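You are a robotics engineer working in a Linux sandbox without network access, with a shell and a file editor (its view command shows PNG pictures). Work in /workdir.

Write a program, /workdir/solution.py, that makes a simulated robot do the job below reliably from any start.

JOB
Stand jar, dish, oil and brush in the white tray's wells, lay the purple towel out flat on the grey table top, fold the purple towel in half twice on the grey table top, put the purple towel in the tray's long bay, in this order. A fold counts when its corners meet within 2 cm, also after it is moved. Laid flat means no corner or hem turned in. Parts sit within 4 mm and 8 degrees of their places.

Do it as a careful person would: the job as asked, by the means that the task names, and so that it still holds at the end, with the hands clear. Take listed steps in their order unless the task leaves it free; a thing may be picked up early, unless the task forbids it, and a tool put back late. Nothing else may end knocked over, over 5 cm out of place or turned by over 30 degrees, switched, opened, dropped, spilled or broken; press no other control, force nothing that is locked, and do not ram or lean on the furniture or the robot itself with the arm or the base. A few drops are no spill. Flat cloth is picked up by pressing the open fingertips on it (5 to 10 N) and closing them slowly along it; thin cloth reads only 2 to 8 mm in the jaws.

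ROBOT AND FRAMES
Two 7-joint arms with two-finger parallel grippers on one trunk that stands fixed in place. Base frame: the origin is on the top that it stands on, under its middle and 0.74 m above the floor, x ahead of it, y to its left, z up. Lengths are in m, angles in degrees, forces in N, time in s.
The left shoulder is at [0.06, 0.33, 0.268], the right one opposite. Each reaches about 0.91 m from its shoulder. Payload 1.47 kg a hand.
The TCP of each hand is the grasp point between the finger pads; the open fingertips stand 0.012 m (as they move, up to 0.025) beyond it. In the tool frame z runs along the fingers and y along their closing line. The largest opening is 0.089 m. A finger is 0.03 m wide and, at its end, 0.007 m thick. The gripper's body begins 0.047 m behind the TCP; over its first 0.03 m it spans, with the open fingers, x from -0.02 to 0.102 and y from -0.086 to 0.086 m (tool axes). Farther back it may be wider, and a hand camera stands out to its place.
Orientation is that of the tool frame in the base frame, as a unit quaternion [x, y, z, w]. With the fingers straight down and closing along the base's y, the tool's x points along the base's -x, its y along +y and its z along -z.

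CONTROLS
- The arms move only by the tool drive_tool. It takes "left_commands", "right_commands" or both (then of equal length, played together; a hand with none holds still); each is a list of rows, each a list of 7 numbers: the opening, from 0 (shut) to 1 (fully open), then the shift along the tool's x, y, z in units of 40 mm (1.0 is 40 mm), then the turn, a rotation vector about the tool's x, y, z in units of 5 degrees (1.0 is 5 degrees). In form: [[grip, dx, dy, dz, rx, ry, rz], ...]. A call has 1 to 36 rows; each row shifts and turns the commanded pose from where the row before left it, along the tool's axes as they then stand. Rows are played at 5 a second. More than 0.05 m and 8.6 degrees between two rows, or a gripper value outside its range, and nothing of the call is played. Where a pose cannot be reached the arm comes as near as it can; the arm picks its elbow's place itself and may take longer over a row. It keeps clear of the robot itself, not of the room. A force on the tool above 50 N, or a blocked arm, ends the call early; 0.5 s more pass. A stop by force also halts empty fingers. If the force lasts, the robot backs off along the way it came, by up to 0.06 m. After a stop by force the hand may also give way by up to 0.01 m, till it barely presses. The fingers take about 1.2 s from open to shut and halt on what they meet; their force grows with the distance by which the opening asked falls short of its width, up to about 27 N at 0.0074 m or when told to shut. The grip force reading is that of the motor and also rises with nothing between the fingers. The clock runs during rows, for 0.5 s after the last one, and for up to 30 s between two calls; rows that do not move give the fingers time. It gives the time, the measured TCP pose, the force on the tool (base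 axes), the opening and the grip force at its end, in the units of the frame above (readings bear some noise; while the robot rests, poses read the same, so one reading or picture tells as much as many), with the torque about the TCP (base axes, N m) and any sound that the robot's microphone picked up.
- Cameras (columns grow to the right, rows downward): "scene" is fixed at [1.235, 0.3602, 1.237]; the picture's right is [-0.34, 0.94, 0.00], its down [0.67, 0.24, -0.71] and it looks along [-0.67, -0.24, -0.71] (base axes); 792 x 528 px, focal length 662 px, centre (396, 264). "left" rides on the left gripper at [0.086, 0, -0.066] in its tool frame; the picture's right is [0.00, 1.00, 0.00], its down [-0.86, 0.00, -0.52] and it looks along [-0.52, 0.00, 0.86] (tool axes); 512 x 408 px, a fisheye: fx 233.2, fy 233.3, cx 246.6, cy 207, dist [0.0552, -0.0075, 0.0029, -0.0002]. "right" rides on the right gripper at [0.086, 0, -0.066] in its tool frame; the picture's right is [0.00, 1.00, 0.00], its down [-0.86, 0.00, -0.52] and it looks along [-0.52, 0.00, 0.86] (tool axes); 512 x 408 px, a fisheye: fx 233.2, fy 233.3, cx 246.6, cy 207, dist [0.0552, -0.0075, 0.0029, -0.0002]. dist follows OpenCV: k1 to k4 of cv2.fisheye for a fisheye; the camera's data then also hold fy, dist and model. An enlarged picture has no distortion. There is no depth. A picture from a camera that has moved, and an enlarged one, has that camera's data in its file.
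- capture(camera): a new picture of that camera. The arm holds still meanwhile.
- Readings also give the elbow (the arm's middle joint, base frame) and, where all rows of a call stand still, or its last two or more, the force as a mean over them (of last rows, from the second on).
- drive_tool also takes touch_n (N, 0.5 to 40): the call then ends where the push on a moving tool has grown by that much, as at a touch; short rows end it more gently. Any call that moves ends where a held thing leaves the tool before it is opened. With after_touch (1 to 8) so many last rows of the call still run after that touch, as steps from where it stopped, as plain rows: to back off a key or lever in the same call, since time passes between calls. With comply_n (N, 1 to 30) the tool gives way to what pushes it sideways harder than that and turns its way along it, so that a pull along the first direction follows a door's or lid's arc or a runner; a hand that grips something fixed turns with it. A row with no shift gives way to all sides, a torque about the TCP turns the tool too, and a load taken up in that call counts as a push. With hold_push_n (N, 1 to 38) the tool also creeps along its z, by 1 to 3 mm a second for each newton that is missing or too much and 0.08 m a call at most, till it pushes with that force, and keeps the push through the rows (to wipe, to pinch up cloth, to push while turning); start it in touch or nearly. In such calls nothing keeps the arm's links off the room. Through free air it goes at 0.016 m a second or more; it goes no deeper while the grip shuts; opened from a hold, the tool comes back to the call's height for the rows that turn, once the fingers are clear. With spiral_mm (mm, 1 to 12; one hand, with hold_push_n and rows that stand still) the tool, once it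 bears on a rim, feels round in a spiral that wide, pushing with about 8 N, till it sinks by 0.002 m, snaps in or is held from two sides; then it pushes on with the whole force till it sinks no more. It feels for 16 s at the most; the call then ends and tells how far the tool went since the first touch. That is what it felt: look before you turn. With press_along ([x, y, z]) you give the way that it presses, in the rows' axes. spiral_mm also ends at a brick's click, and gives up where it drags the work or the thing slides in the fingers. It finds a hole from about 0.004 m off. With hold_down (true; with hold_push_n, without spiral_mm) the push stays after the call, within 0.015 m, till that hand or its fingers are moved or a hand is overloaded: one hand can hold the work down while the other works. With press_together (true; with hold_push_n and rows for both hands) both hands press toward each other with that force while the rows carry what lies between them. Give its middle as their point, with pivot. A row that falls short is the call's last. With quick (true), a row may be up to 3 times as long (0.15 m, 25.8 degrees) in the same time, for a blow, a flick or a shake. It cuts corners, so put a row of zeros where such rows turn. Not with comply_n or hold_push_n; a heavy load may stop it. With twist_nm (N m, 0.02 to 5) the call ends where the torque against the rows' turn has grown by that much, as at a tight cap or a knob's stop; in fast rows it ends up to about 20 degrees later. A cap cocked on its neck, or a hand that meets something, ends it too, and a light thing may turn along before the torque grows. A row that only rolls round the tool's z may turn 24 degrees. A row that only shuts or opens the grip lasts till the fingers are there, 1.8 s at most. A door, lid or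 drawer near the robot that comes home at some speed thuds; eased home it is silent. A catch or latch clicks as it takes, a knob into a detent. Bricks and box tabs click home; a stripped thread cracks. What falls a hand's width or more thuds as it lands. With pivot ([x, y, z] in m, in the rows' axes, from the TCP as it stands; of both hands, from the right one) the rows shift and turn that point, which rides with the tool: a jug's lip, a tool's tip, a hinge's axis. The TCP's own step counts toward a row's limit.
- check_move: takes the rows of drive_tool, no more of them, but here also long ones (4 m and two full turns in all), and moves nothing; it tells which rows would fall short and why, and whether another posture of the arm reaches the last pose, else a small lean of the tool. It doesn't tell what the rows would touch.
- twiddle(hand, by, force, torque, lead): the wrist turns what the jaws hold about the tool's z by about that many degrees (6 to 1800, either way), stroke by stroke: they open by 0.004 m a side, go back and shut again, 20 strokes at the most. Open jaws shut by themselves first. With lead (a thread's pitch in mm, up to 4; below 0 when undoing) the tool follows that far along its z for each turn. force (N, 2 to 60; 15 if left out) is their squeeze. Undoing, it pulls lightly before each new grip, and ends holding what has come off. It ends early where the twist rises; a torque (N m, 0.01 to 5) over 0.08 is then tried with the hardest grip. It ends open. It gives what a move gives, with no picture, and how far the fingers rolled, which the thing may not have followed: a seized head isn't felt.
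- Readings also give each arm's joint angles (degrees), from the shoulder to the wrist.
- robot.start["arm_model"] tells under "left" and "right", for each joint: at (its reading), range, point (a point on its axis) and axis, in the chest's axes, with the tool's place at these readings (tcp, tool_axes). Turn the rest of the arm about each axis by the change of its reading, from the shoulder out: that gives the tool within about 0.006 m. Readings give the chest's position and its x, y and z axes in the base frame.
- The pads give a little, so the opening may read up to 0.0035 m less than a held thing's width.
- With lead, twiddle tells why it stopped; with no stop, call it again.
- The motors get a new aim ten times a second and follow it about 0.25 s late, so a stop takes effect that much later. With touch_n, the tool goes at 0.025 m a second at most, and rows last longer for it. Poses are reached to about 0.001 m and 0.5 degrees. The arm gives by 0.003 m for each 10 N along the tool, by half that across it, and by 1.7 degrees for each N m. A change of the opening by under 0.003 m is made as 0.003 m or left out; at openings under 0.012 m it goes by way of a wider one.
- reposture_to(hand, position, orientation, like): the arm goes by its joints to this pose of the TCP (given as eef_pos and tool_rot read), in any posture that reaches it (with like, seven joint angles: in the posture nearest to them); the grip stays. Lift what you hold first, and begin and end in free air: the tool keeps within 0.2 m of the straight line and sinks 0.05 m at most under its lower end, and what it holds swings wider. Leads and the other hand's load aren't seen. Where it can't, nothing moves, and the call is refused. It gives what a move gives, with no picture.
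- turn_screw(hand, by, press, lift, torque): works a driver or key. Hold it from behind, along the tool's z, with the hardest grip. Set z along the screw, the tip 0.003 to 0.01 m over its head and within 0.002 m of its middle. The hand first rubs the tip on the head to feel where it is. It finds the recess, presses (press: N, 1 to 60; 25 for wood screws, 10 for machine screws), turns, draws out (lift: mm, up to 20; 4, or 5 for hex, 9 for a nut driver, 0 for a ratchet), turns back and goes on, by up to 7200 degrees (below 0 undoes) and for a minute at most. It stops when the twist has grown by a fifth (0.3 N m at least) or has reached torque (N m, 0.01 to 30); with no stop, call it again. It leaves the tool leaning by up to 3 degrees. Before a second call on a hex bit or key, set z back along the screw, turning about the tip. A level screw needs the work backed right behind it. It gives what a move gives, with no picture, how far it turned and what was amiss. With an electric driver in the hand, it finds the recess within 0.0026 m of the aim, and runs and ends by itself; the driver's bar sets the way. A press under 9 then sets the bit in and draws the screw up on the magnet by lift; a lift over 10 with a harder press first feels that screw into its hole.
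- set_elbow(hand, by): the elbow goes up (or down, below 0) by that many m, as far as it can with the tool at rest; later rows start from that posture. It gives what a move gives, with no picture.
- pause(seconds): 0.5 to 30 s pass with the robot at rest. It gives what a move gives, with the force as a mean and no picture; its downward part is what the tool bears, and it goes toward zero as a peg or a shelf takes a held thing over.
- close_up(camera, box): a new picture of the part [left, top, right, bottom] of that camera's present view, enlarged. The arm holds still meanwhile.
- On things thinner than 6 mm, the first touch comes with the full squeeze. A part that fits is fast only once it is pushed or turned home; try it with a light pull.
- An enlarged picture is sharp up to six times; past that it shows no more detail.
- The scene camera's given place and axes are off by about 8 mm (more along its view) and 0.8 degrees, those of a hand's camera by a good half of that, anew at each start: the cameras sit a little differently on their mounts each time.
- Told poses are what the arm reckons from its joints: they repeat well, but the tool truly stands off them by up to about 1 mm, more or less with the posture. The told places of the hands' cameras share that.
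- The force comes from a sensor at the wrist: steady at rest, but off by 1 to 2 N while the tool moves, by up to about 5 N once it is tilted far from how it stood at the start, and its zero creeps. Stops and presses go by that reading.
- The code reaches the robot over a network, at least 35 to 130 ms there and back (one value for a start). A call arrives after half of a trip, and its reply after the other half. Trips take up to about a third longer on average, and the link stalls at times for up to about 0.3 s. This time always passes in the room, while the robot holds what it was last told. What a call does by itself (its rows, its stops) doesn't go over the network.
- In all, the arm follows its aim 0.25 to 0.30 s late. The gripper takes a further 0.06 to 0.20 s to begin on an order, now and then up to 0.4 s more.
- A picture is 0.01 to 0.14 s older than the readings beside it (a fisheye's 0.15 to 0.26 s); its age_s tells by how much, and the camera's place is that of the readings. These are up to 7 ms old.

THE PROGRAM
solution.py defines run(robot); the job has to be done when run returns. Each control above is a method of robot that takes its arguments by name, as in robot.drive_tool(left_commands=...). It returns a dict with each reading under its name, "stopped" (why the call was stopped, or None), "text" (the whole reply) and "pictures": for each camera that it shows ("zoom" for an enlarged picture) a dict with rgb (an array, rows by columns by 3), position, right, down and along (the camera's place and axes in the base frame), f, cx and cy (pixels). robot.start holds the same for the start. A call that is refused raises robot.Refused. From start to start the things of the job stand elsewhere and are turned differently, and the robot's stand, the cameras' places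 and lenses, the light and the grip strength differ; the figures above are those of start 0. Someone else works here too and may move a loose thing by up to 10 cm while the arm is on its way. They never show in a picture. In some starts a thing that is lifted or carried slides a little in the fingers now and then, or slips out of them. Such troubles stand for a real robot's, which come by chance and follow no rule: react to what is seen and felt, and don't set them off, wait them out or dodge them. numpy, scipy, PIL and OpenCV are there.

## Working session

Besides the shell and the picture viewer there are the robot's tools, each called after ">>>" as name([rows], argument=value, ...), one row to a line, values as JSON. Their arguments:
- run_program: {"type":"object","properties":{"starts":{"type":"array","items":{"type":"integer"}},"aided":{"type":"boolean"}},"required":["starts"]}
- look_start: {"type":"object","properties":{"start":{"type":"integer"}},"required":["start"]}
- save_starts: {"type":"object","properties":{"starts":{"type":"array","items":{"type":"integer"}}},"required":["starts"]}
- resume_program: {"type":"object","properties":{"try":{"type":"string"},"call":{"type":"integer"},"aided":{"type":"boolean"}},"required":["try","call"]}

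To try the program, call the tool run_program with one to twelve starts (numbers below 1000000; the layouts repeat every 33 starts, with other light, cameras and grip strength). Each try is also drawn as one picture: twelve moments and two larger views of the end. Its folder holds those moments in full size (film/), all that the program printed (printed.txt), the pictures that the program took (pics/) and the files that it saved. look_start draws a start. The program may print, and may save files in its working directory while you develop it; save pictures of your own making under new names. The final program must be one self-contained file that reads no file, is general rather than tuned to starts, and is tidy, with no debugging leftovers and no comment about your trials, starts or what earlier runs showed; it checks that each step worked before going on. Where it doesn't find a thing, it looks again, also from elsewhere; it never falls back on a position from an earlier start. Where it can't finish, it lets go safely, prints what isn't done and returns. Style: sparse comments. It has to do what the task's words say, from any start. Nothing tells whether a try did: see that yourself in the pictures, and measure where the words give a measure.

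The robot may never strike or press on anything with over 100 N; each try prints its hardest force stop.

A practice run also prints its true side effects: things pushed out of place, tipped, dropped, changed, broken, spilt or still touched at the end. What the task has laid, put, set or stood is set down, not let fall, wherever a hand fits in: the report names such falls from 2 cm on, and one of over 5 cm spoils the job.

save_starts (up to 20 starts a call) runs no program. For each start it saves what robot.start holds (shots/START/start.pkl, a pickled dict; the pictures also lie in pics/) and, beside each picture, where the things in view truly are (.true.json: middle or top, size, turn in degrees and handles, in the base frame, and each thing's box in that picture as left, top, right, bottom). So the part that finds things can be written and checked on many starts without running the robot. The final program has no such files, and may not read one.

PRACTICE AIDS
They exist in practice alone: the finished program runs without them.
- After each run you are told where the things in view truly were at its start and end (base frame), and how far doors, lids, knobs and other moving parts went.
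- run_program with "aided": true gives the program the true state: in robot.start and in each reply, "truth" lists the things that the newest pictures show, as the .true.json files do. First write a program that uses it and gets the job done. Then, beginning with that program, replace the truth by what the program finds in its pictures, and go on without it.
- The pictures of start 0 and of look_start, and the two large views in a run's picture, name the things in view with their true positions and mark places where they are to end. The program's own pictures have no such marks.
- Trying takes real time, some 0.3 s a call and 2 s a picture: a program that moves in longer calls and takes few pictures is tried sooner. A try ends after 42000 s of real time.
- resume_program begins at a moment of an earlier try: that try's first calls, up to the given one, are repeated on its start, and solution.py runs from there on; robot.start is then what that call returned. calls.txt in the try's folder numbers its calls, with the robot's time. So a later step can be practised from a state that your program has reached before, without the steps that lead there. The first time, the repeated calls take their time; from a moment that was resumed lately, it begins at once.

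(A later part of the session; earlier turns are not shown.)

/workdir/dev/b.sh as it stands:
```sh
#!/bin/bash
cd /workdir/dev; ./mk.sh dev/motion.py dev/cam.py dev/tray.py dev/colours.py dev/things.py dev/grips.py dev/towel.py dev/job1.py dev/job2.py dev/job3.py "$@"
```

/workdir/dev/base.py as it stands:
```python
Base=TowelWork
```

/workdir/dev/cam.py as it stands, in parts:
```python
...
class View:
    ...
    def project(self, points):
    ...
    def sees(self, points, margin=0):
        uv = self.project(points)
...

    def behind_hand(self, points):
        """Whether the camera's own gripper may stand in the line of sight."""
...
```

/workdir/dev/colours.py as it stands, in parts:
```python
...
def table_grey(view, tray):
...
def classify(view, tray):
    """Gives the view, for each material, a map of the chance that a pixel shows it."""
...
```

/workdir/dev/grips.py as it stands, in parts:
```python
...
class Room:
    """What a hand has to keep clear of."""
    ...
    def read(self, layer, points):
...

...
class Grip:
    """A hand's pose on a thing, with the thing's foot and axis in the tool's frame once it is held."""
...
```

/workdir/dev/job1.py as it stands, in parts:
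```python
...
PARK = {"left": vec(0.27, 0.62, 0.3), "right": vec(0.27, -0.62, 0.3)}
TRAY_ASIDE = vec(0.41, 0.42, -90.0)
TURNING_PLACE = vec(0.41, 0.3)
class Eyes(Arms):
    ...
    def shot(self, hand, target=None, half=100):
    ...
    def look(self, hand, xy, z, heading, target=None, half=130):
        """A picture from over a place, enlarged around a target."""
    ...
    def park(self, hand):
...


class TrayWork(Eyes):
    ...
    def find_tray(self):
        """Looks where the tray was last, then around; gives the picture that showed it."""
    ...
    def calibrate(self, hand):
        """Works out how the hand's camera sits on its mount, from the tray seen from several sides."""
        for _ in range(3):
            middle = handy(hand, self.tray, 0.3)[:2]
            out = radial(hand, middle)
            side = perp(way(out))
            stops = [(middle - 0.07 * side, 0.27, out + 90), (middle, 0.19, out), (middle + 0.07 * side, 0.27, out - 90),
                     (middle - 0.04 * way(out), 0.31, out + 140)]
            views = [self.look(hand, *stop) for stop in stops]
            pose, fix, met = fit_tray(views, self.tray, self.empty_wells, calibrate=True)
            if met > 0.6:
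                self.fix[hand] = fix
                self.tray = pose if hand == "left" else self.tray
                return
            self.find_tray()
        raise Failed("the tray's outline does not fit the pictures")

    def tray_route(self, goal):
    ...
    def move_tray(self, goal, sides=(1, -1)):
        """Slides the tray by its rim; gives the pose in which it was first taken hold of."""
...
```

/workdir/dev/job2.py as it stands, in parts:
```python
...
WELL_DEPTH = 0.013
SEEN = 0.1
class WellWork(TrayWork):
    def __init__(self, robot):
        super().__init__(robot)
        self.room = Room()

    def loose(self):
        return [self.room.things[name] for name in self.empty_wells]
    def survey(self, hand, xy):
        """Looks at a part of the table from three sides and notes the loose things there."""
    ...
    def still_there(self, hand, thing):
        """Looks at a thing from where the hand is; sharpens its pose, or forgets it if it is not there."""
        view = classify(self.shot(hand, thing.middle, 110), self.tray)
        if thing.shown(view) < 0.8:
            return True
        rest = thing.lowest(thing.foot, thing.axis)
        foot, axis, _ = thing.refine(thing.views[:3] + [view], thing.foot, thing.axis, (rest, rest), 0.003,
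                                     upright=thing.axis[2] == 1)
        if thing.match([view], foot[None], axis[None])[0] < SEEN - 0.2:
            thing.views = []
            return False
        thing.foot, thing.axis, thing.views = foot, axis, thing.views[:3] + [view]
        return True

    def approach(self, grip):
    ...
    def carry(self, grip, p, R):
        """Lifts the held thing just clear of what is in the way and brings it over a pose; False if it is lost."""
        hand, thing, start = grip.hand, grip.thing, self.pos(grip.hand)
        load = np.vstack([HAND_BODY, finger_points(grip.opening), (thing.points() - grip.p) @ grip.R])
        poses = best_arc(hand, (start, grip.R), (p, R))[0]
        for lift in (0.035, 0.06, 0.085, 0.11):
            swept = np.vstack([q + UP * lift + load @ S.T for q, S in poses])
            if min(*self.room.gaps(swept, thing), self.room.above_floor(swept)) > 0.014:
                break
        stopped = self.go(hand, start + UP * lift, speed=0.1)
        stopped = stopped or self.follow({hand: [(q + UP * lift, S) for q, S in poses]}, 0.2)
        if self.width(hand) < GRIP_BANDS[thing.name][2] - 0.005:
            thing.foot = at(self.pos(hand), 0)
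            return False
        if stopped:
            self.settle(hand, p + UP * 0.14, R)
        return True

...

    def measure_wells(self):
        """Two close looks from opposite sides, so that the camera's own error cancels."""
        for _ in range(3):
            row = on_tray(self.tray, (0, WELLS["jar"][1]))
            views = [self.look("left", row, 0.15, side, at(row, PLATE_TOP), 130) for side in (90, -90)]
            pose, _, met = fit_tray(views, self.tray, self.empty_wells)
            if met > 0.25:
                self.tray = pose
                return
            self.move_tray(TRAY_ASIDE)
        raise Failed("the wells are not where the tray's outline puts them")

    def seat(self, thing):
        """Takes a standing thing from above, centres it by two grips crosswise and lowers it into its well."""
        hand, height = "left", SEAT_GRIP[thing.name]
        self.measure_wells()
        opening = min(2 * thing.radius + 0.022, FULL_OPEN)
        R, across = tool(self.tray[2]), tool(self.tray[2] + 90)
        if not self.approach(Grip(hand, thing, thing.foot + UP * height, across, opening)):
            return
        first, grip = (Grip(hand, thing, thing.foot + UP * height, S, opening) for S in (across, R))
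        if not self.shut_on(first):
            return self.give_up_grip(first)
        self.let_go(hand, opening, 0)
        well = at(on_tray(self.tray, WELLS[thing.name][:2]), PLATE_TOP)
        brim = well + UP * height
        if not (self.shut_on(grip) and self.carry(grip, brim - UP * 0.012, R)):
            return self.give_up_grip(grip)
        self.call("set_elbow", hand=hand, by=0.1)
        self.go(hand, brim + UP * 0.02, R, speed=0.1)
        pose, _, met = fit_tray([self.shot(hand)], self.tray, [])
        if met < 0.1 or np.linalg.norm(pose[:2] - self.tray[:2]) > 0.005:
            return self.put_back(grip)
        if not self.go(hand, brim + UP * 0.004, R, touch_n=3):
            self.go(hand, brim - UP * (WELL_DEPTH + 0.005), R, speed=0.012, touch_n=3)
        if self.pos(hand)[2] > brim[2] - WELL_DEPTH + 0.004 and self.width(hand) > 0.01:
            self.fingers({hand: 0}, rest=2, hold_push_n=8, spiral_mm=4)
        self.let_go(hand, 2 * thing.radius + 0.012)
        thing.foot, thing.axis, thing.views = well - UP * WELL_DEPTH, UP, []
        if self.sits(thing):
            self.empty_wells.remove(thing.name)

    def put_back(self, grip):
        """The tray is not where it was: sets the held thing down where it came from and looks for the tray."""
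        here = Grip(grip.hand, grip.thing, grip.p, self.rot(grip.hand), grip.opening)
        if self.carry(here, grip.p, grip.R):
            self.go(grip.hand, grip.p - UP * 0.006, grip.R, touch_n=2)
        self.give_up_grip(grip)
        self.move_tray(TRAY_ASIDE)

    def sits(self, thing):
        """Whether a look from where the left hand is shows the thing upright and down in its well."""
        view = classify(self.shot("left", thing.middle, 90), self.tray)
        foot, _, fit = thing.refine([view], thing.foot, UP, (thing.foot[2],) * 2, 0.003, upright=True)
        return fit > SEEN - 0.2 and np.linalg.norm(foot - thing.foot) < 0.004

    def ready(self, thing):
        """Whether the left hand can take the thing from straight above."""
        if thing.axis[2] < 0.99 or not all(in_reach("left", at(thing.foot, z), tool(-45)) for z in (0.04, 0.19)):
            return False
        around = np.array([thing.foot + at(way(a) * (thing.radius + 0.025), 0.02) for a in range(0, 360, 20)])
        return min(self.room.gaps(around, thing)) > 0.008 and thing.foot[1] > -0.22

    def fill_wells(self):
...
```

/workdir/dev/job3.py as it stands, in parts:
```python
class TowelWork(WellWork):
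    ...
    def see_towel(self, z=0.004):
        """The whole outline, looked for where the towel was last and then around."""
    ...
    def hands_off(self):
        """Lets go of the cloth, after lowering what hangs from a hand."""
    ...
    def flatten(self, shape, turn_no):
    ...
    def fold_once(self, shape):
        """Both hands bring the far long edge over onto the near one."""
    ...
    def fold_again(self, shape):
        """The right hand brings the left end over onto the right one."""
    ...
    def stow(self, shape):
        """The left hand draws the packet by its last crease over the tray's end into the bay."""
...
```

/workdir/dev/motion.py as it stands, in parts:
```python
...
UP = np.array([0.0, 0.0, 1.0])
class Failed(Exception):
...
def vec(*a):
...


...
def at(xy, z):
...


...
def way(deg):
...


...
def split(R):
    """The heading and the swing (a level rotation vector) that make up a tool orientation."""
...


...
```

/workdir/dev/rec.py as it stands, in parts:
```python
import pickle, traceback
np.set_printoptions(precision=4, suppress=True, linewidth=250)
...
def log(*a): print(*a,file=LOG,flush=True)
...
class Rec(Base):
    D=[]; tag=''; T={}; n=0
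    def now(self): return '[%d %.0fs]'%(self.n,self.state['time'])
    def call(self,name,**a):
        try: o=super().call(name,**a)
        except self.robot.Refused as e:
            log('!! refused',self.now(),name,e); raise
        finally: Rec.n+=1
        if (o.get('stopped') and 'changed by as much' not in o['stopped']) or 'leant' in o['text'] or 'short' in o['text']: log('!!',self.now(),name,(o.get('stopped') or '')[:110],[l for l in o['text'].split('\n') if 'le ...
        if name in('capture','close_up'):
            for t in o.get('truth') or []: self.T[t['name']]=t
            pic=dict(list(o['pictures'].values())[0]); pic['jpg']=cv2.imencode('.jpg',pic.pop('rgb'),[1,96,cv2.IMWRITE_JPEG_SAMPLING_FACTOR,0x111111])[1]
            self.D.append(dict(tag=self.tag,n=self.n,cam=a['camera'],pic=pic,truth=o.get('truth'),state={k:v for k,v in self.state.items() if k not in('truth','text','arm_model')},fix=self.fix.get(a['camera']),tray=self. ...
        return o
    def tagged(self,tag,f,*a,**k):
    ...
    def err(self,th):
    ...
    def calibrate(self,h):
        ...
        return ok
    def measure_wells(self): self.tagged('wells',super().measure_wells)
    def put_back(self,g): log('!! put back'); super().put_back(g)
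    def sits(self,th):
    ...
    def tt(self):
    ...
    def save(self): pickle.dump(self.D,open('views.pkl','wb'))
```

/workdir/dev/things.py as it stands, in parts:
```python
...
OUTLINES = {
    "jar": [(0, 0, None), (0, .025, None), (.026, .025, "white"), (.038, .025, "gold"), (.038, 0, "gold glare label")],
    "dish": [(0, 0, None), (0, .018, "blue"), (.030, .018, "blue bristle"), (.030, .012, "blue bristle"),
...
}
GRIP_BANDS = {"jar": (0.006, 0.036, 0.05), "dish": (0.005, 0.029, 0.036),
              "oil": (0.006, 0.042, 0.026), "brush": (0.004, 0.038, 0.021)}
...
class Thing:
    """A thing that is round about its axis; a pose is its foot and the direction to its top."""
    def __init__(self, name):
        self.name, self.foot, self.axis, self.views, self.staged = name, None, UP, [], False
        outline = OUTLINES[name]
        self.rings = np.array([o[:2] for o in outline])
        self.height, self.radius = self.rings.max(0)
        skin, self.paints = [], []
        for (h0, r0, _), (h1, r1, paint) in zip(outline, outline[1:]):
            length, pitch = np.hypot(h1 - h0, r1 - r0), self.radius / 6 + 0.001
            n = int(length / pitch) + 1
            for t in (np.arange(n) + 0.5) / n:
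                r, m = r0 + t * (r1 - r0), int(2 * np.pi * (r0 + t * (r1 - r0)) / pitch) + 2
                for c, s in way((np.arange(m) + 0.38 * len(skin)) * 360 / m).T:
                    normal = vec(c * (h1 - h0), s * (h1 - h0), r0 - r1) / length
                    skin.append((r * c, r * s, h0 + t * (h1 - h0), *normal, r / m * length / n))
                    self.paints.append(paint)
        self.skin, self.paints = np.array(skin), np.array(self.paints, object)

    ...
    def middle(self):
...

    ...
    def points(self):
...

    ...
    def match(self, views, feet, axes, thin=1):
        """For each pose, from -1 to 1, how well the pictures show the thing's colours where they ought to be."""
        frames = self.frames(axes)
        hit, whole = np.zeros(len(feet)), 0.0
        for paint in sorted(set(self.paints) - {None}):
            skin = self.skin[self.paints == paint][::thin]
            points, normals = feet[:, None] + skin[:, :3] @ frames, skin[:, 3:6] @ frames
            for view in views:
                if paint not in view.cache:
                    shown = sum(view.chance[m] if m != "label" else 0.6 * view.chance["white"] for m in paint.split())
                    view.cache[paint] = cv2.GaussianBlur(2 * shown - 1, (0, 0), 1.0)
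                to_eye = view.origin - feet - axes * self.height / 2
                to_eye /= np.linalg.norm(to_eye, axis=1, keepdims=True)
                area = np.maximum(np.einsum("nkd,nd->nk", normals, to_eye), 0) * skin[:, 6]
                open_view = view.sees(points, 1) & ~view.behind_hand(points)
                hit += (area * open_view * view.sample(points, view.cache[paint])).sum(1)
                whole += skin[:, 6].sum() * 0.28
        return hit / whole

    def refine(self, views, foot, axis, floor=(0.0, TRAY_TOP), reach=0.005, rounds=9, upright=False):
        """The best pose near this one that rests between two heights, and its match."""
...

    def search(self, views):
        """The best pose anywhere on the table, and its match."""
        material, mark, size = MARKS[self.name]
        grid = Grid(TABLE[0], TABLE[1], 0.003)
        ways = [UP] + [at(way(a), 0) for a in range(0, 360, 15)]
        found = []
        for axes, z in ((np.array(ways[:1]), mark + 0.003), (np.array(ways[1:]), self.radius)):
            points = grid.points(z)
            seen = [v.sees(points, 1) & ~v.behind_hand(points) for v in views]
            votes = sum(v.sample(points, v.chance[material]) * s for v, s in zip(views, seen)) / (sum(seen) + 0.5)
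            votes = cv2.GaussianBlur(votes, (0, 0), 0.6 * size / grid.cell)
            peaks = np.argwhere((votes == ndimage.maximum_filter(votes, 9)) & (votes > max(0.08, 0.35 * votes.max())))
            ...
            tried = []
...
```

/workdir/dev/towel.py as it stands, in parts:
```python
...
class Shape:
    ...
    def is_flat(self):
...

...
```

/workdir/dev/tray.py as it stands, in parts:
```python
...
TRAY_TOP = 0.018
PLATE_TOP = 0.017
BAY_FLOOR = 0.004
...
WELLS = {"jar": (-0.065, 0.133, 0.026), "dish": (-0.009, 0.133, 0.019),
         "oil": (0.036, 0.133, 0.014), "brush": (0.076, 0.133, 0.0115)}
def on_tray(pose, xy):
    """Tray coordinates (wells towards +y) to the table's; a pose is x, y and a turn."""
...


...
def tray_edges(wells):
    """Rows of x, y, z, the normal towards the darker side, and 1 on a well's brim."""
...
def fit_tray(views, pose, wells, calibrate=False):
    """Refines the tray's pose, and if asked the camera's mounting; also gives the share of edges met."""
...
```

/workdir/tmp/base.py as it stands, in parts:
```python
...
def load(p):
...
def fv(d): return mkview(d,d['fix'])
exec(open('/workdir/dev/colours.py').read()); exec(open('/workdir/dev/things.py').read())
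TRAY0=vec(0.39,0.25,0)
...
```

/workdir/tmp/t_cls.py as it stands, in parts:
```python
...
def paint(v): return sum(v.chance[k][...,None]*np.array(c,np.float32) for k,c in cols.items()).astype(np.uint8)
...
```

```bash
cd /workdir && cat tmp/t_cls.py | head -30; cat > tmp/t4.py <<'E'
exec(open('/workdir/tmp/base.py').read())
D=load('/workdir/runs/038_start3/views.pkl')
D=[d for d in D if d['tag']!='items'][12:]
COL={'table':(128,128,128),'white':(255,255,255),'board':(180,180,255),'towel':(200,0,160),'black':(0,0,0),'gold':(0,140,190),'glare':(150,255,255),'blue':(255,120,0),'amber':(0,200,255),'copper':(40,60,170),'bristle':(220,160,255)}
tray=vec(0.3904,0.2483,0.55)
ims=[];ims2=[]
for i in (4,22,23,27):
    d=D[i]; v=classify(fv(d),tray); im=np.ascontiguousarray(v.rgb[...,::-1]); print(table_grey(v,tray))
    e=tray_edges(list(WELLS))
    for p in v.project(np.c_[on_tray(tray,e[:,:2]),e[:,2]]): cv2.circle(im,tuple(p.astype(int).tolist()),0,(0,0,255),-1)
    ims.append(cv2.resize(im,(480,400))); ims2.append(cv2.resize(sum(v.chance[k][...,None]*np.array(c) for k,c in COL.items()).astype(np.uint8),(480,400)))
cv2.imwrite('/workdir/tmp/a.jpg',np.vstack([np.hstack(ims),np.hstack(ims2)]))
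E
python3 tmp/t4.py
```

```text
exec(open('/workdir/tmp/base.py').read())
cols=dict(white=(255,255,255),gold=(0,140,140),blue=(255,120,0),amber=(0,255,255),black=(0,0,0),copper=(0,0,255),bristle=(255,180,255),towel=(200,0,160),board=(0,200,0),table=(110,110,110))
def paint(v): return sum(v.chance[k][...,None]*np.array(c,np.float32) for k,c in cols.items()).astype(np.uint8)
if __name__=='__main__':
    ims=[]
    for f in sorted(glob.glob('/workdir/runs/036_start*/views.pkl'))[:12]:
        V=[d for d in load(f) if d['tag']=='items']; ims.append(cv2.resize(paint(classify(fv(V[1]),TRAY0)),(384,384)))
    cv2.imwrite('/workdir/tmp/a.jpg',np.vstack([np.hstack(ims[i:i+4]) for i in (0,4,8)]))
[0.  0.  4.9]
[-0.0159  0.0282  4.736 ]
[-0.0175  0.0308  4.762 ]
[-0.0169  0.0332  4.7759]
```

View /workdir/tmp/a.jpg

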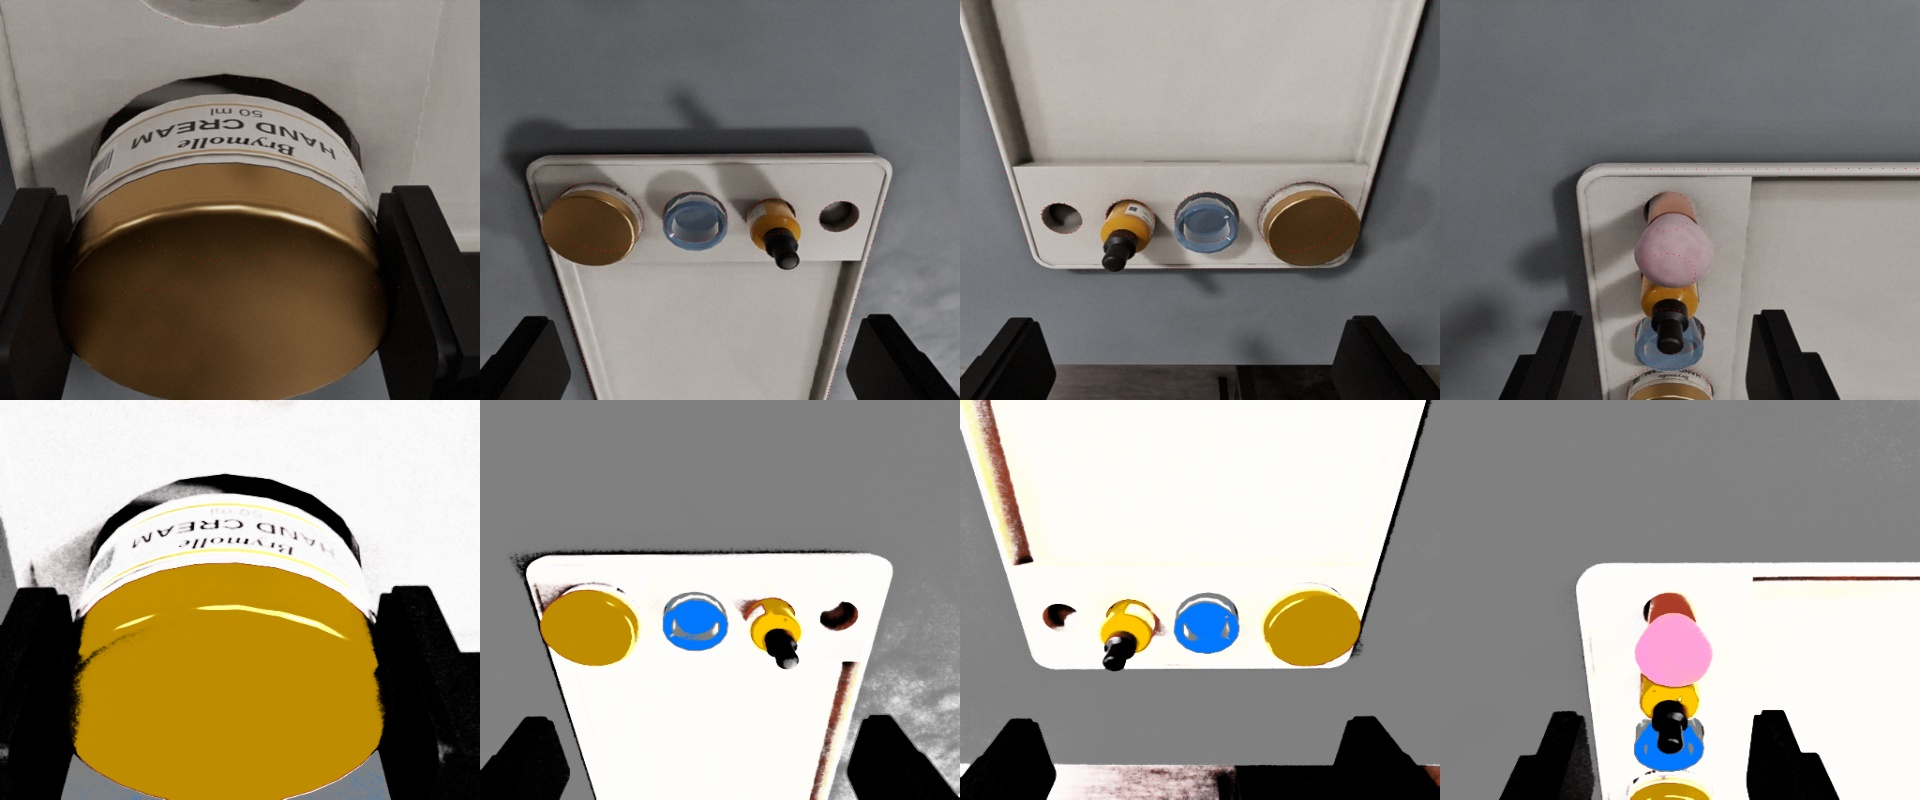

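```bash
cd /workdir && python3 - <<'E'
s=open('dev/things.py').read()
s=s.replace('''        self.name, self.foot, self.axis, self.views, self.staged = name, None, UP, [], False
''','''        self.name, self.foot, self.axis, self.views = name, None, UP, []
        self.staged, self.doubted, self.hidden_below = False, None, -1.0
''')
s=s.replace('''open_view = view.sees(points, 1) & ~view.behind_hand(points)
                hit''','''open_view = view.sees(points, 1) & ~view.behind_hand(points) & (points[..., 2] > self.hidden_below)
                hit''')
s=s.replace('''    def search(self, views):''','''    def sits(self, views, tray):
        """Whether the pictures show the thing upright and down in its well."""
        seat = at(on_tray(tray, WELLS[self.name][:2]), BAY_FLOOR)
        self.hidden_below = PLATE_TOP
        foot, axis, fit = self.refine(views, seat, UP, (BAY_FLOOR, TRAY_TOP), 0.004)
        self.foot, self.axis, self.views, self.hidden_below = seat, UP, [], -1.0
        return fit > 0.05 and axis[2] > 0.98 and np.linalg.norm((foot - seat) * (1, 1, 0.5)) < 0.004

    def search(self, views):''')
open('dev/things.py','w').write(s)

s=open('dev/job1.py').read()
s=s.replace('''TRAY_ASIDE = vec''','''TRAY_TO_FILL = vec(0.4, 0.26, 0.0)
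TRAY_ASIDE = vec''')
open('dev/job1.py','w').write(s)

s=open('dev/job2.py').read()
s=s.replace('''        if thing.match([view], foot[None], axis[None])[0] < SEEN - 0.2:
            thing.views = []
            return False
''','''        if thing.match([view], foot[None], axis[None])[0] < SEEN - 0.2:
            if thing.doubted is not None and np.linalg.norm(thing.doubted - thing.foot) < 0.006:
                return True
            thing.views, thing.doubted = [], thing.foot
            return False
''')
s=s.replace('''poses]}, 0.2)''','''poses]}, 0.15)''')
a=s.index('    def measure_wells'); b=s.index('    def seat(')
s=s[:a]+'''    def check_wells(self):
        """Measures the tray from opposite sides, so that the camera's own error cancels, and notes what sits in it."""
        for _ in range(3):
            row = on_tray(self.tray, (0, WELLS["jar"][1]))
            views = [self.look("left", row, 0.16, self.tray[2] + side, at(row, PLATE_TOP), 130) for side in (90, -90)]
            pose, _, met = fit_tray(views, self.tray, self.empty_wells)
            if met > 0.2:
                self.tray = pose
                views = [classify(view, pose) for view in views]
                self.empty_wells = [name for name, thing in self.room.things.items()
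                                    if name in self.empty_wells or not thing.sits(views, pose)]
                return
            self.find_tray()
        raise Failed("the wells are not where the tray's outline puts them")

'''+s[b:]
s=s.replace('''        self.measure_wells()
        opening''','''        self.check_wells()
        if np.linalg.norm(self.tray[:2] - TRAY_TO_FILL[:2]) > 0.04 or abs(self.tray[2]) > 15:
            self.move_tray(TRAY_TO_FILL)
            return
        opening''')
s=s.replace('''        pose, _, met = fit_tray([self.shot(hand)], self.tray, [])
        if met < 0.1 or np.linalg.norm(pose[:2] - self.tray[:2]) > 0.005:
            return self.put_back(grip)
''','''        if self.put_backs < 3 and tray_agrees(self.shot(hand), self.tray, self.empty_wells[1:]) < 0.3:
            return self.put_back(grip)
''')
s=s.replace('''        thing.foot, thing.axis, thing.views = well - UP * WELL_DEPTH, UP, []
        if self.sits(thing):
            self.empty_wells.remove(thing.name)
''','''        self.empty_wells.remove(thing.name)
        self.check_wells()
''')
s=s.replace('''        here = Grip(grip.hand, grip.thing''','''        self.put_backs += 1
        here = Grip(grip.hand, grip.thing''')
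s=s.replace('''        self.move_tray(TRAY_ASIDE)

    def sits''','''        self.find_tray()

    def sits''')
a=s.index('    def sits('); b=s.index('    def ready(')
s=s[:a]+s[b:]
s=s.replace('''        self.room = Room()
''','''        self.room = Room()
        self.put_backs = 0
''')
open('dev/job2.py','w').write(s)

s=open('dev/rec.py').read()
s=s.replace('''    def measure_wells(self): self.tagged('wells',super().measure_wells)
''','''    def check_wells(self):
        self.tagged('wells',super().check_wells); log('wells',self.now(),self.tray,'empty',self.empty_wells,*['| '+self.err(t) for n,t in self.room.things.items() if n not in self.empty_wells][-1:])
''')
a=s.index('    def sits('); b=s.index('    def tt(')
s=s[:a]+s[b:]
s=s.replace("def now(self): return '[%d %.0fs]'%(self.n,self.state['time'])","def now(self): return '[%d %.0fs %.0fm]'%(self.n,self.state['time'],(time.time()-T0)/60)").replace("import pickle, traceback","import pickle, traceback, time\nT0=time.time()")
s+='''_ta=tray_agrees
def tray_agrees(*a):
    r=_ta(*a); log(' agrees %.2f'%r); return r
'''
open('dev/rec.py','w').write(s)
E
cat > tmp/t3.py <<'E'
exec(open('/workdir/tmp/base.py').read())
D=load('/workdir/runs/038_start3/views.pkl')
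D=[d for d in D if d['tag']!='items'][12:]
tray=vec(0.3904,0.2483,0.55)
for i in (1,8,15,22):
    V=[classify(fv(D[i+k]),tray) for k in (0,1)]
    for n in WELLS:
        th=Thing(n); ok=th.sits(V,tray); th.hidden_below=PLATE_TOP; f0=th.foot; foot,axis,fit=th.refine(V,f0,UP,(BAY_FLOOR,TRAY_TOP),0.004)
        print(i,n,ok,np.round((foot-f0)*1000,1),'%.2f %.2f'%(axis[2],fit))
for s in (0,3,7,11):
    D=load('/workdir/runs/040_start%d/views.pkl'%s)
    for d in D:
        if d['tag']=='' and d['n']>60 and d['cam']=='left' and d['state']['left_grip_width']<0.06:
            v=fv(d); W=list(WELLS)[1:]; print('%.2f'%tray_agrees(v,d['tray'],W),np.round([tray_agrees(v,d['tray']+vec(*(way(a)*r),0),W) for a in (0,45,90,200,270) for r in (0.01,0.04)],2)); break
E
python3 tmp/t3.py
```

```text
1 jar False [18.2  1.6 11.1] 0.90 0.25
1 dish False [ 2.1 29.   0.4] 1.00 -0.78
1 oil False [-5.9 18.7  0. ] 1.00 -0.35
1 brush False [-17.6  -1.3   0.1] 1.00 -0.61
8 jar True [2.2 0.1 2.4] 1.00 0.85
8 dish False [ 0.8 30.8  0.6] 1.00 -0.78
8 oil False [-5.4 18.4  0.1] 1.00 -0.35
8 brush False [-4.4  3.3  0. ] 1.00 -0.62
15 jar True [ 2.4 -0.5  2.7] 1.00 0.84
15 dish True [1.1 0.6 0.2] 1.00 0.28
15 oil False [-6.7 20.   0.1] 1.00 -0.35
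15 brush False [-3.6  3.4  0.1] 1.00 -0.62
22 jar True [ 2.5 -0.2  2.6] 1.00 0.84
22 dish True [1.  0.5 0.1] 1.00 0.28
22 oil True [-1.1  0.3  0. ] 1.00 0.24
22 brush False [-0.4 -0.2  0.8] 1.00 -0.60
0.89 [0.12 0.19 0.11 0.3  0.32 0.35 0.16 0.15 0.38 0.32]
0.91 [0.14 0.25 0.1  0.15 0.34 0.43 0.09 0.2  0.43 0.3 ]
0.81 [0.11 0.27 0.11 0.28 0.33 0.34 0.12 0.18 0.38 0.4 ]
0.90 [0.13 0.18 0.06 0.24 0.3  0.38 0.09 0.19 0.37 0.23]
```

```bash
cd /workdir && python3 - <<'E'
s=open('dev/things.py').read()
s=s.replace('"gold glare label"','"gold glare sheen"')
s=s.replace('''shown = sum(view.chance[m] if m != "label" else 0.6 * view.chance["white"] for m in paint.split())''','''shown = sum(view.chance["white"] * PART_WHITE[m] if m in PART_WHITE else view.chance[m]
                                for m in paint.split())''')
s=s.replace('''GRIP_BANDS =''','''PART_WHITE = {"label": 0.6, "sheen": 0.4}
GRIP_BANDS =''')
s=s.replace("(1, 1, 0.5)) < 0.004","(1, 1, 0.5)) < 0.005")
open('dev/things.py','w').write(s)
s=open('dev/job2.py').read()
s=s.replace("self.empty_wells[1:]) < 0.3","self.empty_wells[1:]) < 0.5")
open('dev/job2.py','w').write(s)
s=open('dev/rec.py').read()
s=s.replace("        try: o=super().call(name,**a)","        if self.state['time']>self.limit: raise RuntimeError('time limit')\n        try: o=super().call(name,**a)").replace("T={}; n=0","T={}; n=0; limit=1e9")
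open('dev/rec.py','w').write(s)
E
cat > dev/e22.py <<'E'
def run(robot):
    A=Rec(robot); A.limit=1100
    try:
        A.find_tray(); A.calibrate('left'); A.calibrate('right')
        home=A.move_tray(TRAY_TO_FILL)
        A.fill_wells(); log('WELLS DONE',A.now()); A.limit=A.state['time']+700
        A.move_tray(TRAY_ASIDE)
        A.room.survey(A.tray)
        for k in range(4):
            s=A.see_towel()
            if s.is_flat(): break
            A.flatten(s,k); A.hands_off()
        log('FLAT',A.now(),s.is_flat())
        if s.is_flat():
            A.fold_once(s); A.hands_off(); s=A.see_towel(0.008); log('ONCE',A.now())
            A.fold_again(s); A.hands_off(); s=A.see_towel(0.014); log('TWICE',A.now())
            A.move_tray(vec(max(s.middle[0],0.38),0.28,0))
            s=A.see_towel(0.014); A.stow(s); A.hands_off(); s=A.see_towel(0.018); log('STOWED',A.now())
            A.move_tray(home); A.see_towel(0.018); A.check_wells(); A.park('left')
    except Exception:
        log(traceback.format_exc()); print('EXC',traceback.format_exc()[-100:])
    finally: A.save()
E
dev/b.sh dev/base.py dev/rec.py dev/e22.py
```

```text
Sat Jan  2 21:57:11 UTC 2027
```

>>> run_program(starts=[0,3,7,11], aided=true)

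```text
start 0: the program ran to its end; ended at 1102 s after 641 calls; force stops 0; side effects: none; picture: runs/041_start0/film.png
truly, at the start (base frame, m): manicure tray middle [0.312, 0.238, 0.009], turned -98.0 degrees; hand cream jar middle [0.237, -0.255, 0.024], turned 22.0 degrees; dappen dish middle [0.228, -0.388, 0.02], turned -107.0 degrees; cuticle oil bottle middle [0.316, -0.495, 0.044], turned 0.0 degrees; dust brush middle [0.199, -0.51, 0.013], turned -85.0 degrees; purple towel middle [0.48, -0.365, 0.022], its own corners [[0.4, -0.291, 0.027], [0.607, -0.33, 0.004], [0.48, -0.478, 0.003], [0.477, -0.289, 0.007]], 27% lying open; grey table top top [0.225, -0.05, 0.0], turned 90.0 degrees; tray's long bay top [0.276, 0.243, 0.004], turned -98.0 degrees
truly, at the end (base frame, m): manicure tray middle [0.4, 0.26, 0.009], turned 0.0 degrees; hand cream jar middle [0.425, -0.017, 0.019], turned 12.0 degrees; dappen dish middle [0.228, -0.388, 0.02], turned -107.0 degrees; cuticle oil bottle middle [0.316, -0.495, 0.044], turned 0.0 degrees; dust brush middle [0.199, -0.51, 0.013], turned -85.0 degrees; purple towel middle [0.48, -0.365, 0.022], its own corners [[0.4, -0.291, 0.027], [0.607, -0.33, 0.004], [0.48, -0.478, 0.003], [0.477, -0.289, 0.007]], 27% lying open; grey table top top [0.225, -0.05, 0.0], turned 90.0 degrees; tray's long bay top [0.4, 0.224, 0.004], turned 0.0 degrees; care board middle [0.279, -0.385, 0.003], turned 93.0 degrees
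EXC t')
                                      ^^^^^^^^^^^^^^^^^^^^^^^^^^^^^^^^
RuntimeError: time limit

start 3: the program ran to its end; ended at 1101 s after 642 calls; force stops 0; side effects: none; picture: runs/041_start3/film.png
truly, at the start (base frame, m): manicure tray middle [0.359, 0.288, 0.009], turned -176.0 degrees; hand cream jar middle [0.303, -0.252, 0.024], turned 85.0 degrees; dappen dish middle [0.298, -0.496, 0.021], turned -130.0 degrees; cuticle oil bottle middle [0.29, -0.441, 0.044], turned -80.0 degrees; dust brush middle [0.214, -0.353, 0.038], turned 13.0 degrees; purple towel middle [0.45, -0.299, 0.022], its own corners [[0.372, -0.222, 0.027], [0.578, -0.267, 0.004], [0.447, -0.412, 0.003], [0.449, -0.222, 0.007]], 27% lying open; grey table top top [0.225, -0.05, 0.0], turned 90.0 degrees; tray's long bay top [0.357, 0.324, 0.004], turned -176.0 degrees
truly, at the end (base frame, m): manicure tray middle [0.399, 0.257, 0.009], turned 0.0 degrees; hand cream jar middle [0.332, 0.391, 0.023], turned 79.0 degrees; dappen dish middle [0.388, 0.392, 0.019], turned -130.0 degrees; cuticle oil bottle middle [0.444, -0.061, 0.038], turned -75.0 degrees; dust brush middle [0.214, -0.353, 0.038], turned 13.0 degrees; purple towel middle [0.45, -0.299, 0.022], its own corners [[0.372, -0.222, 0.027], [0.578, -0.267, 0.004], [0.447, -0.412, 0.003], [0.449, -0.222, 0.007]], 27% lying open; grey table top top [0.225, -0.05, 0.0], turned 90.0 degrees; tray's long bay top [0.399, 0.221, 0.004], turned 0.0 degrees; care board middle [0.278, -0.387, 0.003], turned 95.0 degrees
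EXC t')
                                      ^^^^^^^^^^^^^^^^^^^^^^^^^^^^^^^^
RuntimeError: time limit

start 7: the program ran to its end; ended at 1101 s after 633 calls; force stops 0; side effects: none; picture: runs/041_start7/film.png
truly, at the start (base frame, m): manicure tray middle [0.397, 0.309, 0.009], turned 33.0 degrees; hand cream jar middle [0.214, -0.238, 0.024], turned 135.0 degrees; dappen dish middle [0.239, -0.335, 0.021], turned 76.0 degrees; cuticle oil bottle middle [0.34, -0.42, 0.013], turned -91.0 degrees; dust brush middle [0.216, -0.474, 0.044], turned -154.0 degrees; purple towel middle [0.471, -0.399, 0.022], its own corners [[0.374, -0.348, 0.027], [0.585, -0.331, 0.004], [0.501, -0.508, 0.003], [0.448, -0.326, 0.007]], 27% lying open; grey table top top [0.225, -0.05, 0.0], turned 90.0 degrees; tray's long bay top [0.416, 0.278, 0.004], turned 33.0 degrees; care board middle [0.242, -0.37, 0.003], turned 91.0 degrees
truly, at the end (base frame, m): manicure tray middle [0.4, 0.262, 0.009], turned 0.0 degrees; hand cream jar middle [0.429, -0.02, 0.019], turned 121.0 degrees; dappen dish middle [0.239, -0.335, 0.021], turned 76.0 degrees; cuticle oil bottle middle [0.34, -0.42, 0.013], turned -91.0 degrees; dust brush middle [0.216, -0.474, 0.044], turned -154.0 degrees; purple towel middle [0.471, -0.399, 0.022], its own corners [[0.374, -0.348, 0.027], [0.585, -0.331, 0.004], [0.501, -0.508, 0.003], [0.448, -0.326, 0.007]], 27% lying open; grey table top top [0.225, -0.05, 0.0], turned 90.0 degrees; tray's long bay top [0.4, 0.226, 0.004], turned 0.0 degrees; care board middle [0.242, -0.37, 0.003], turned 91.0 degrees
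EXC t')
                                      ^^^^^^^^^^^^^^^^^^^^^^^^^^^^^^^^
RuntimeError: time limit

start 11: the program ran to its end; ended at 1101 s after 667 calls; force stops 0; side effects: none; picture: runs/041_start11/film.png
truly, at the start (base frame, m): manicure tray middle [0.339, 0.3, 0.009], turned -110.0 degrees; hand cream jar middle [0.287, -0.246, 0.025], turned -173.0 degrees; dappen dish middle [0.237, -0.384, 0.021], turned -84.0 degrees; cuticle oil bottle middle [0.174, -0.322, 0.013], turned 94.0 degrees; dust brush middle [0.267, -0.531, 0.012], turned 13.0 degrees; purple towel middle [0.468, -0.441, 0.022], its own corners [[0.39, -0.364, 0.027], [0.596, -0.411, 0.004], [0.463, -0.554, 0.003], [0.468, -0.365, 0.007]], 27% lying open; grey table top top [0.225, -0.05, 0.0], turned 90.0 degrees; tray's long bay top [0.305, 0.312, 0.004], turned -110.0 degrees; care board middle [0.272, -0.368, 0.003], turned 91.0 degrees
truly, at the end (base frame, m): manicure tray middle [0.398, 0.261, 0.009], turned 0.0 degrees; hand cream jar middle [0.439, 0.226, 0.023], turned -167.0 degrees; dappen dish middle [0.237, -0.385, 0.021], turned -84.0 degrees; cuticle oil bottle middle [0.174, -0.322, 0.013], turned 94.0 degrees; dust brush middle [0.267, -0.532, 0.012], turned 13.0 degrees; purple towel middle [0.468, -0.441, 0.022], its own corners [[0.39, -0.364, 0.027], [0.596, -0.411, 0.004], [0.463, -0.554, 0.003], [0.468, -0.365, 0.007]], 27% lying open; grey table top top [0.225, -0.05, 0.0], turned 90.0 degrees; tray's long bay top [0.398, 0.225, 0.004], turned 0.0 degrees; care board middle [0.273, -0.369, 0.003], turned 91.0 degrees
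EXC t')
                                      ^^^^^^^^^^^^^^^^^^^^^^^^^^^^^^^^
RuntimeError: time limit
```

```bash
cd /workdir; for s in 0 3 11; do echo == $s; sed -n 4,34p runs/041_start$s/log.txt | cut -c1-130; done
```

```text
== 0
survey [55 97s 2m] [ 0.26 -0.38] | jar e[-2, 1, 0] tilt 13/13 0.49 | dish e[-1, 0, 1] tilt 17/20 0.88 | oil e[-2, 0, 2] tilt 0/0 0
 hover True jar e[0, 1, 0] tilt 13/13 0.46
 shut [62 113s 2m] right jar False w 0.0 sc 31 hd 102 lean -35 pitch -22 dz 0.3
survey [75 127s 2m] [ 0.2366 -0.2542] | jar e[-2, -1, 0] tilt 0/0 0.68 | dish e[-2, -1, -1] tilt 0/20 0.54 | oil e[-2, 0, 2] tilt 
 hover True jar e[-1, -1, 0] tilt 0/0 0.67
 shut [82 142s 3m] right jar True w 49.1 sc 30 hd 52 lean -35 pitch -35 dz 0.8
 carried True [444, -54, 31] hd 55 miss [0, -2, 33] j [ 42.  40.  -3.  88.  -7.  86. -13.]
wells [97 168s 3m] [0.4005 0.2606 0.4281] empty ['jar', 'dish', 'oil', 'brush']
 hover True jar e[0, -1, 0] tilt 0/0 0.52
 agrees 0.88
wells [125 221s 4m] [0.4005 0.2607 0.5134] empty ['jar', 'dish', 'oil', 'brush']
survey [135 232s 5m] [0.3343 0.3931] | jar e[8, 2, 5] tilt 25/0 0.87 | dish e[-2, -1, -1] tilt 0/20 0.54 | oil e[-2, 0, 2] tilt 0/
 hover True jar e[8, 2, 4] tilt 23/0 0.95
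 shut [142 247s 5m] left jar True w 49.6 sc 32 hd 3 lean 0 pitch -23 dz 0.1
 carried True [445, -20, 34] hd -3 miss [0, 1, 36] j [20. 36. 20. 95.  2. 69. 36.]
wells [157 273s 5m] [0.4005 0.2607 0.4584] empty ['jar', 'dish', 'oil', 'brush']
 hover True jar e[0, 0, 0] tilt 0/0 0.64
 agrees 0.89
wells [185 324s 6m] [0.4005 0.2607 0.5161] empty ['jar', 'dish', 'oil', 'brush']
survey [195 336s 7m] [0.3343 0.3931] | jar e[8, 1, 5] tilt 26/0 0.87 | dish e[-2, -1, -1] tilt 0/20 0.54 | oil e[-2, 0, 2] tilt 0/
 hover True jar e[8, 1, 4] tilt 23/0 0.95
 shut [202 349s 7m] left jar True w 49.6 sc 32 hd 2 lean 0 pitch -23 dz 0.4
 carried True [445, -20, 34] hd -3 miss [1, 0, 34] j [20. 37. 20. 94.  1. 70. 36.]
wells [217 374s 7m] [0.4006 0.2608 0.4572] empty ['jar', 'dish', 'oil', 'brush']
 hover True jar e[0, -1, 0] tilt 0/0 0.65
 agrees 0.89
wells [245 426s 8m] [0.4005 0.2607 0.5146] empty ['jar', 'dish', 'oil', 'brush']
survey [255 437s 9m] [0.3343 0.3931] | jar e[8, 1, 5] tilt 25/0 0.87 | dish e[-2, -1, -1] tilt 0/20 0.54 | oil e[-2, 0, 2] tilt 0/
 hover True jar e[8, 0, 5] tilt 25/0 0.95
 shut [262 450s 9m] left jar True w 50.0 sc 32 hd -8 lean 0 pitch -25 dz -0.3
 carried True [406, -61, 34] hd -9 miss [-1, 0, 34] j [26. 38. 21. 92.  2. 71. 35.]
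== 3
survey [68 112s 2m] [ 0.26 -0.38] | jar e[-1, 1, 0] tilt 14/13 0.58 | dish e[-2, 0, 0] tilt 0/0 0.79 | oil e[-2, 0, 3] tilt 0/0 0.
 hover True jar e[0, 0, 1] tilt 16/13 0.43
 shut [75 126s 2m] right jar True w 50.9 sc 31 hd 107 lean -22 pitch -7 dz 0.7
 carried True [400, -18, 35] hd 102 miss [-1, 1, 35] j [ 37.  15.   8. 126. -11.  43. -50.]
wells [90 151s 3m] [0.3995 0.2574 0.1625] empty ['jar', 'dish', 'oil', 'brush']
 hover True jar e[0, -1, 0] tilt 0/0 0.75
 agrees 0.84
wells [119 220s 5m] [0.4001 0.2581 0.2801] empty ['jar', 'dish', 'oil', 'brush']
survey [129 230s 5m] [0.3344 0.3908] | jar e[4, 4, 3] tilt 18/0 0.87 | dish e[-2, 0, 0] tilt 0/0 0.79 | oil e[-2, 0, 3] tilt 0/0 0
 hover True jar e[5, 4, 3] tilt 18/0 0.95
 shut [136 242s 5m] left jar True w 49.3 sc 31 hd 44 lean 0 pitch -18 dz 0.4
!! [138 244s 5m] drive_tool stopped in row 5 (left hand): the held thing left the tool; the commanded pose is now the measured one
 carried False [444, -17, 36] hd 37 miss [-54, 364, 44] j [-10.  -9.   6. 154.   5.  38.  35.]
survey [151 258s 5m] [0.3851 0.3427] | jar e[4, 1, -2] tilt 23/18 0.89 | dish e[-2, 0, 0] tilt 0/0 0.79 | oil e[-2, 0, 3] tilt 0/0
 hover True jar e[3, 2, -1] tilt 25/18 0.96
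 shut [158 272s 6m] left jar True w 51.5 sc 32 hd 72 lean 0 pitch -25 dz -0.6
 carried True [402, -54, 34] hd 71 miss [-2, 0, 37] j [ 20.  19.  23. 127.  34.  30.  84.]
wells [173 297s 6m] [0.4002 0.2579 0.2134] empty ['jar', 'dish', 'oil', 'brush']
 hover True jar e[-1, 0, 0] tilt 0/0 0.71
 agrees 0.90
wells [202 363s 7m] [0.3985 0.2579 0.1212] empty ['jar', 'dish', 'oil', 'brush']
survey [212 373s 8m] [0.3333 0.3908] | jar e[4, 3, 3] tilt 19/0 0.89 | dish e[-2, 0, 0] tilt 0/0 0.79 | oil e[-2, 0, 3] tilt 0/0 0
 hover True jar e[4, 3, 2] tilt 17/0 0.96
 shut [219 385s 8m] left jar True w 49.9 sc 31 hd 34 lean 0 pitch -17 dz 0.2
 carried True [404, -17, 36] hd 34 miss [1, 0, 34] j [ 18.  22.  23. 119.  11.  46.  66.]
wells [234 410s 8m] [0.3983 0.2578 0.0895] empty ['jar', 'dish', 'oil', 'brush']
 hover True jar e[0, 0, 0] tilt 0/0 0.77
 agrees 0.87
wells [262 460s 9m] [0.3985 0.2581 0.1182] empty ['jar', 'dish', 'oil', 'brush']
survey [272 470s 10m] [0.3332 0.3909] | jar e[5, 4, 3] tilt 19/0 0.88 | dish e[-2, 0, 0] tilt 0/0 0.79 | oil e[-2, 0, 3] tilt 0/0 
 hover True jar e[5, 5, 3] tilt 19/0 0.94
== 11
survey [55 93s 2m] [ 0.26 -0.38] | jar e[0, 2, -6] tilt 0/0 0.55 | dish e[2, 0, -4] tilt 0/0 0.85 | oil e[4, -1, 0] tilt 92/90 0.3
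 hover True jar e[-1, 1, -6] tilt 0/0 0.89
 shut [62 107s 2m] right jar True w 49.2 sc 32 hd 21 lean -15 pitch -15 dz 0.1
!! [64 109s 2m] drive_tool stopped in row 1 (right hand): the held thing left the tool; the commanded pose is now the measured one
 carried False [443, -19, 35] hd 19 miss [-153, -225, 38] j [ 20. -15.   1. 160.   0.  50.  -0.]
survey [77 123s 2m] [ 0.2903 -0.2434] | jar e[2, 2, 0] tilt 0/0 0.69 | dish e[0, -1, -6] tilt 0/0 0.61 | oil e[4, 4, 0] tilt 91/90
wells [84 135s 3m] [ 0.3997  0.2607 -0.4061] empty ['jar', 'dish', 'oil', 'brush']
 hover True jar e[1, 1, 0] tilt 0/0 0.76
 agrees 0.93
wells [112 188s 4m] [ 0.3992  0.2607 -0.2933] empty ['jar', 'dish', 'oil', 'brush']
survey [122 198s 4m] [0.3349 0.394 ] | jar e[7, 4, 4] tilt 22/0 0.88 | dish e[0, -1, -6] tilt 0/0 0.61 | oil e[4, 4, 0] tilt 91/90
 hover True jar e[6, 3, 3] tilt 20/0 0.90
 shut [129 210s 4m] left jar True w 50.0 sc 32 hd 13 lean 0 pitch -20 dz -0.3
 carried True [405, -19, 34] hd 14 miss [2, 0, 33] j [ 18.  27.  22. 111.   7.  56.  50.]
wells [144 236s 5m] [ 0.3989  0.2609 -0.2342] empty ['jar', 'dish', 'oil', 'brush']
 hover True jar e[0, 0, 0] tilt 0/0 0.90
 agrees 0.91
wells [172 286s 6m] [ 0.3997  0.2606 -0.3671] empty ['jar', 'dish', 'oil', 'brush']
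survey [182 296s 6m] [0.3355 0.394 ] | jar e[6, 3, 4] tilt 22/0 0.88 | dish e[0, -1, -6] tilt 0/0 0.61 | oil e[4, 4, 0] tilt 91/90
 hover True jar e[6, 2, 3] tilt 19/0 0.93
 shut [189 310s 6m] left jar True w 50.0 sc 32 hd 13 lean 0 pitch -19 dz 0.5
 carried True [405, -19, 34] hd 14 miss [1, 0, 36] j [ 18.  26.  22. 112.   7.  56.  49.]
wells [204 334s 7m] [ 0.3996  0.2609 -0.392 ] empty ['jar', 'dish', 'oil', 'brush']
 hover True jar e[0, 0, 0] tilt 0/0 0.89
 agrees 0.91
wells [232 386s 8m] [ 0.3999  0.2608 -0.4128] empty ['jar', 'dish', 'oil', 'brush']
survey [242 395s 8m] [0.3359 0.3943] | jar e[6, 3, 4] tilt 21/0 0.88 | dish e[0, -1, -6] tilt 0/0 0.61 | oil e[4, 4, 0] tilt 91/90
 hover True jar e[6, 3, 3] tilt 20/0 0.93
 shut [249 408s 8m] left jar True w 50.0 sc 32 hd 13 lean 0 pitch -20 dz 0.5
 carried True [405, -19, 34] hd 14 miss [0, 0, 34] j [ 19.  26.  22. 112.   7.  56.  49.]
wells [264 433s 8m] [ 0.4001  0.261  -0.4287] empty ['jar', 'dish', 'oil', 'brush']
```

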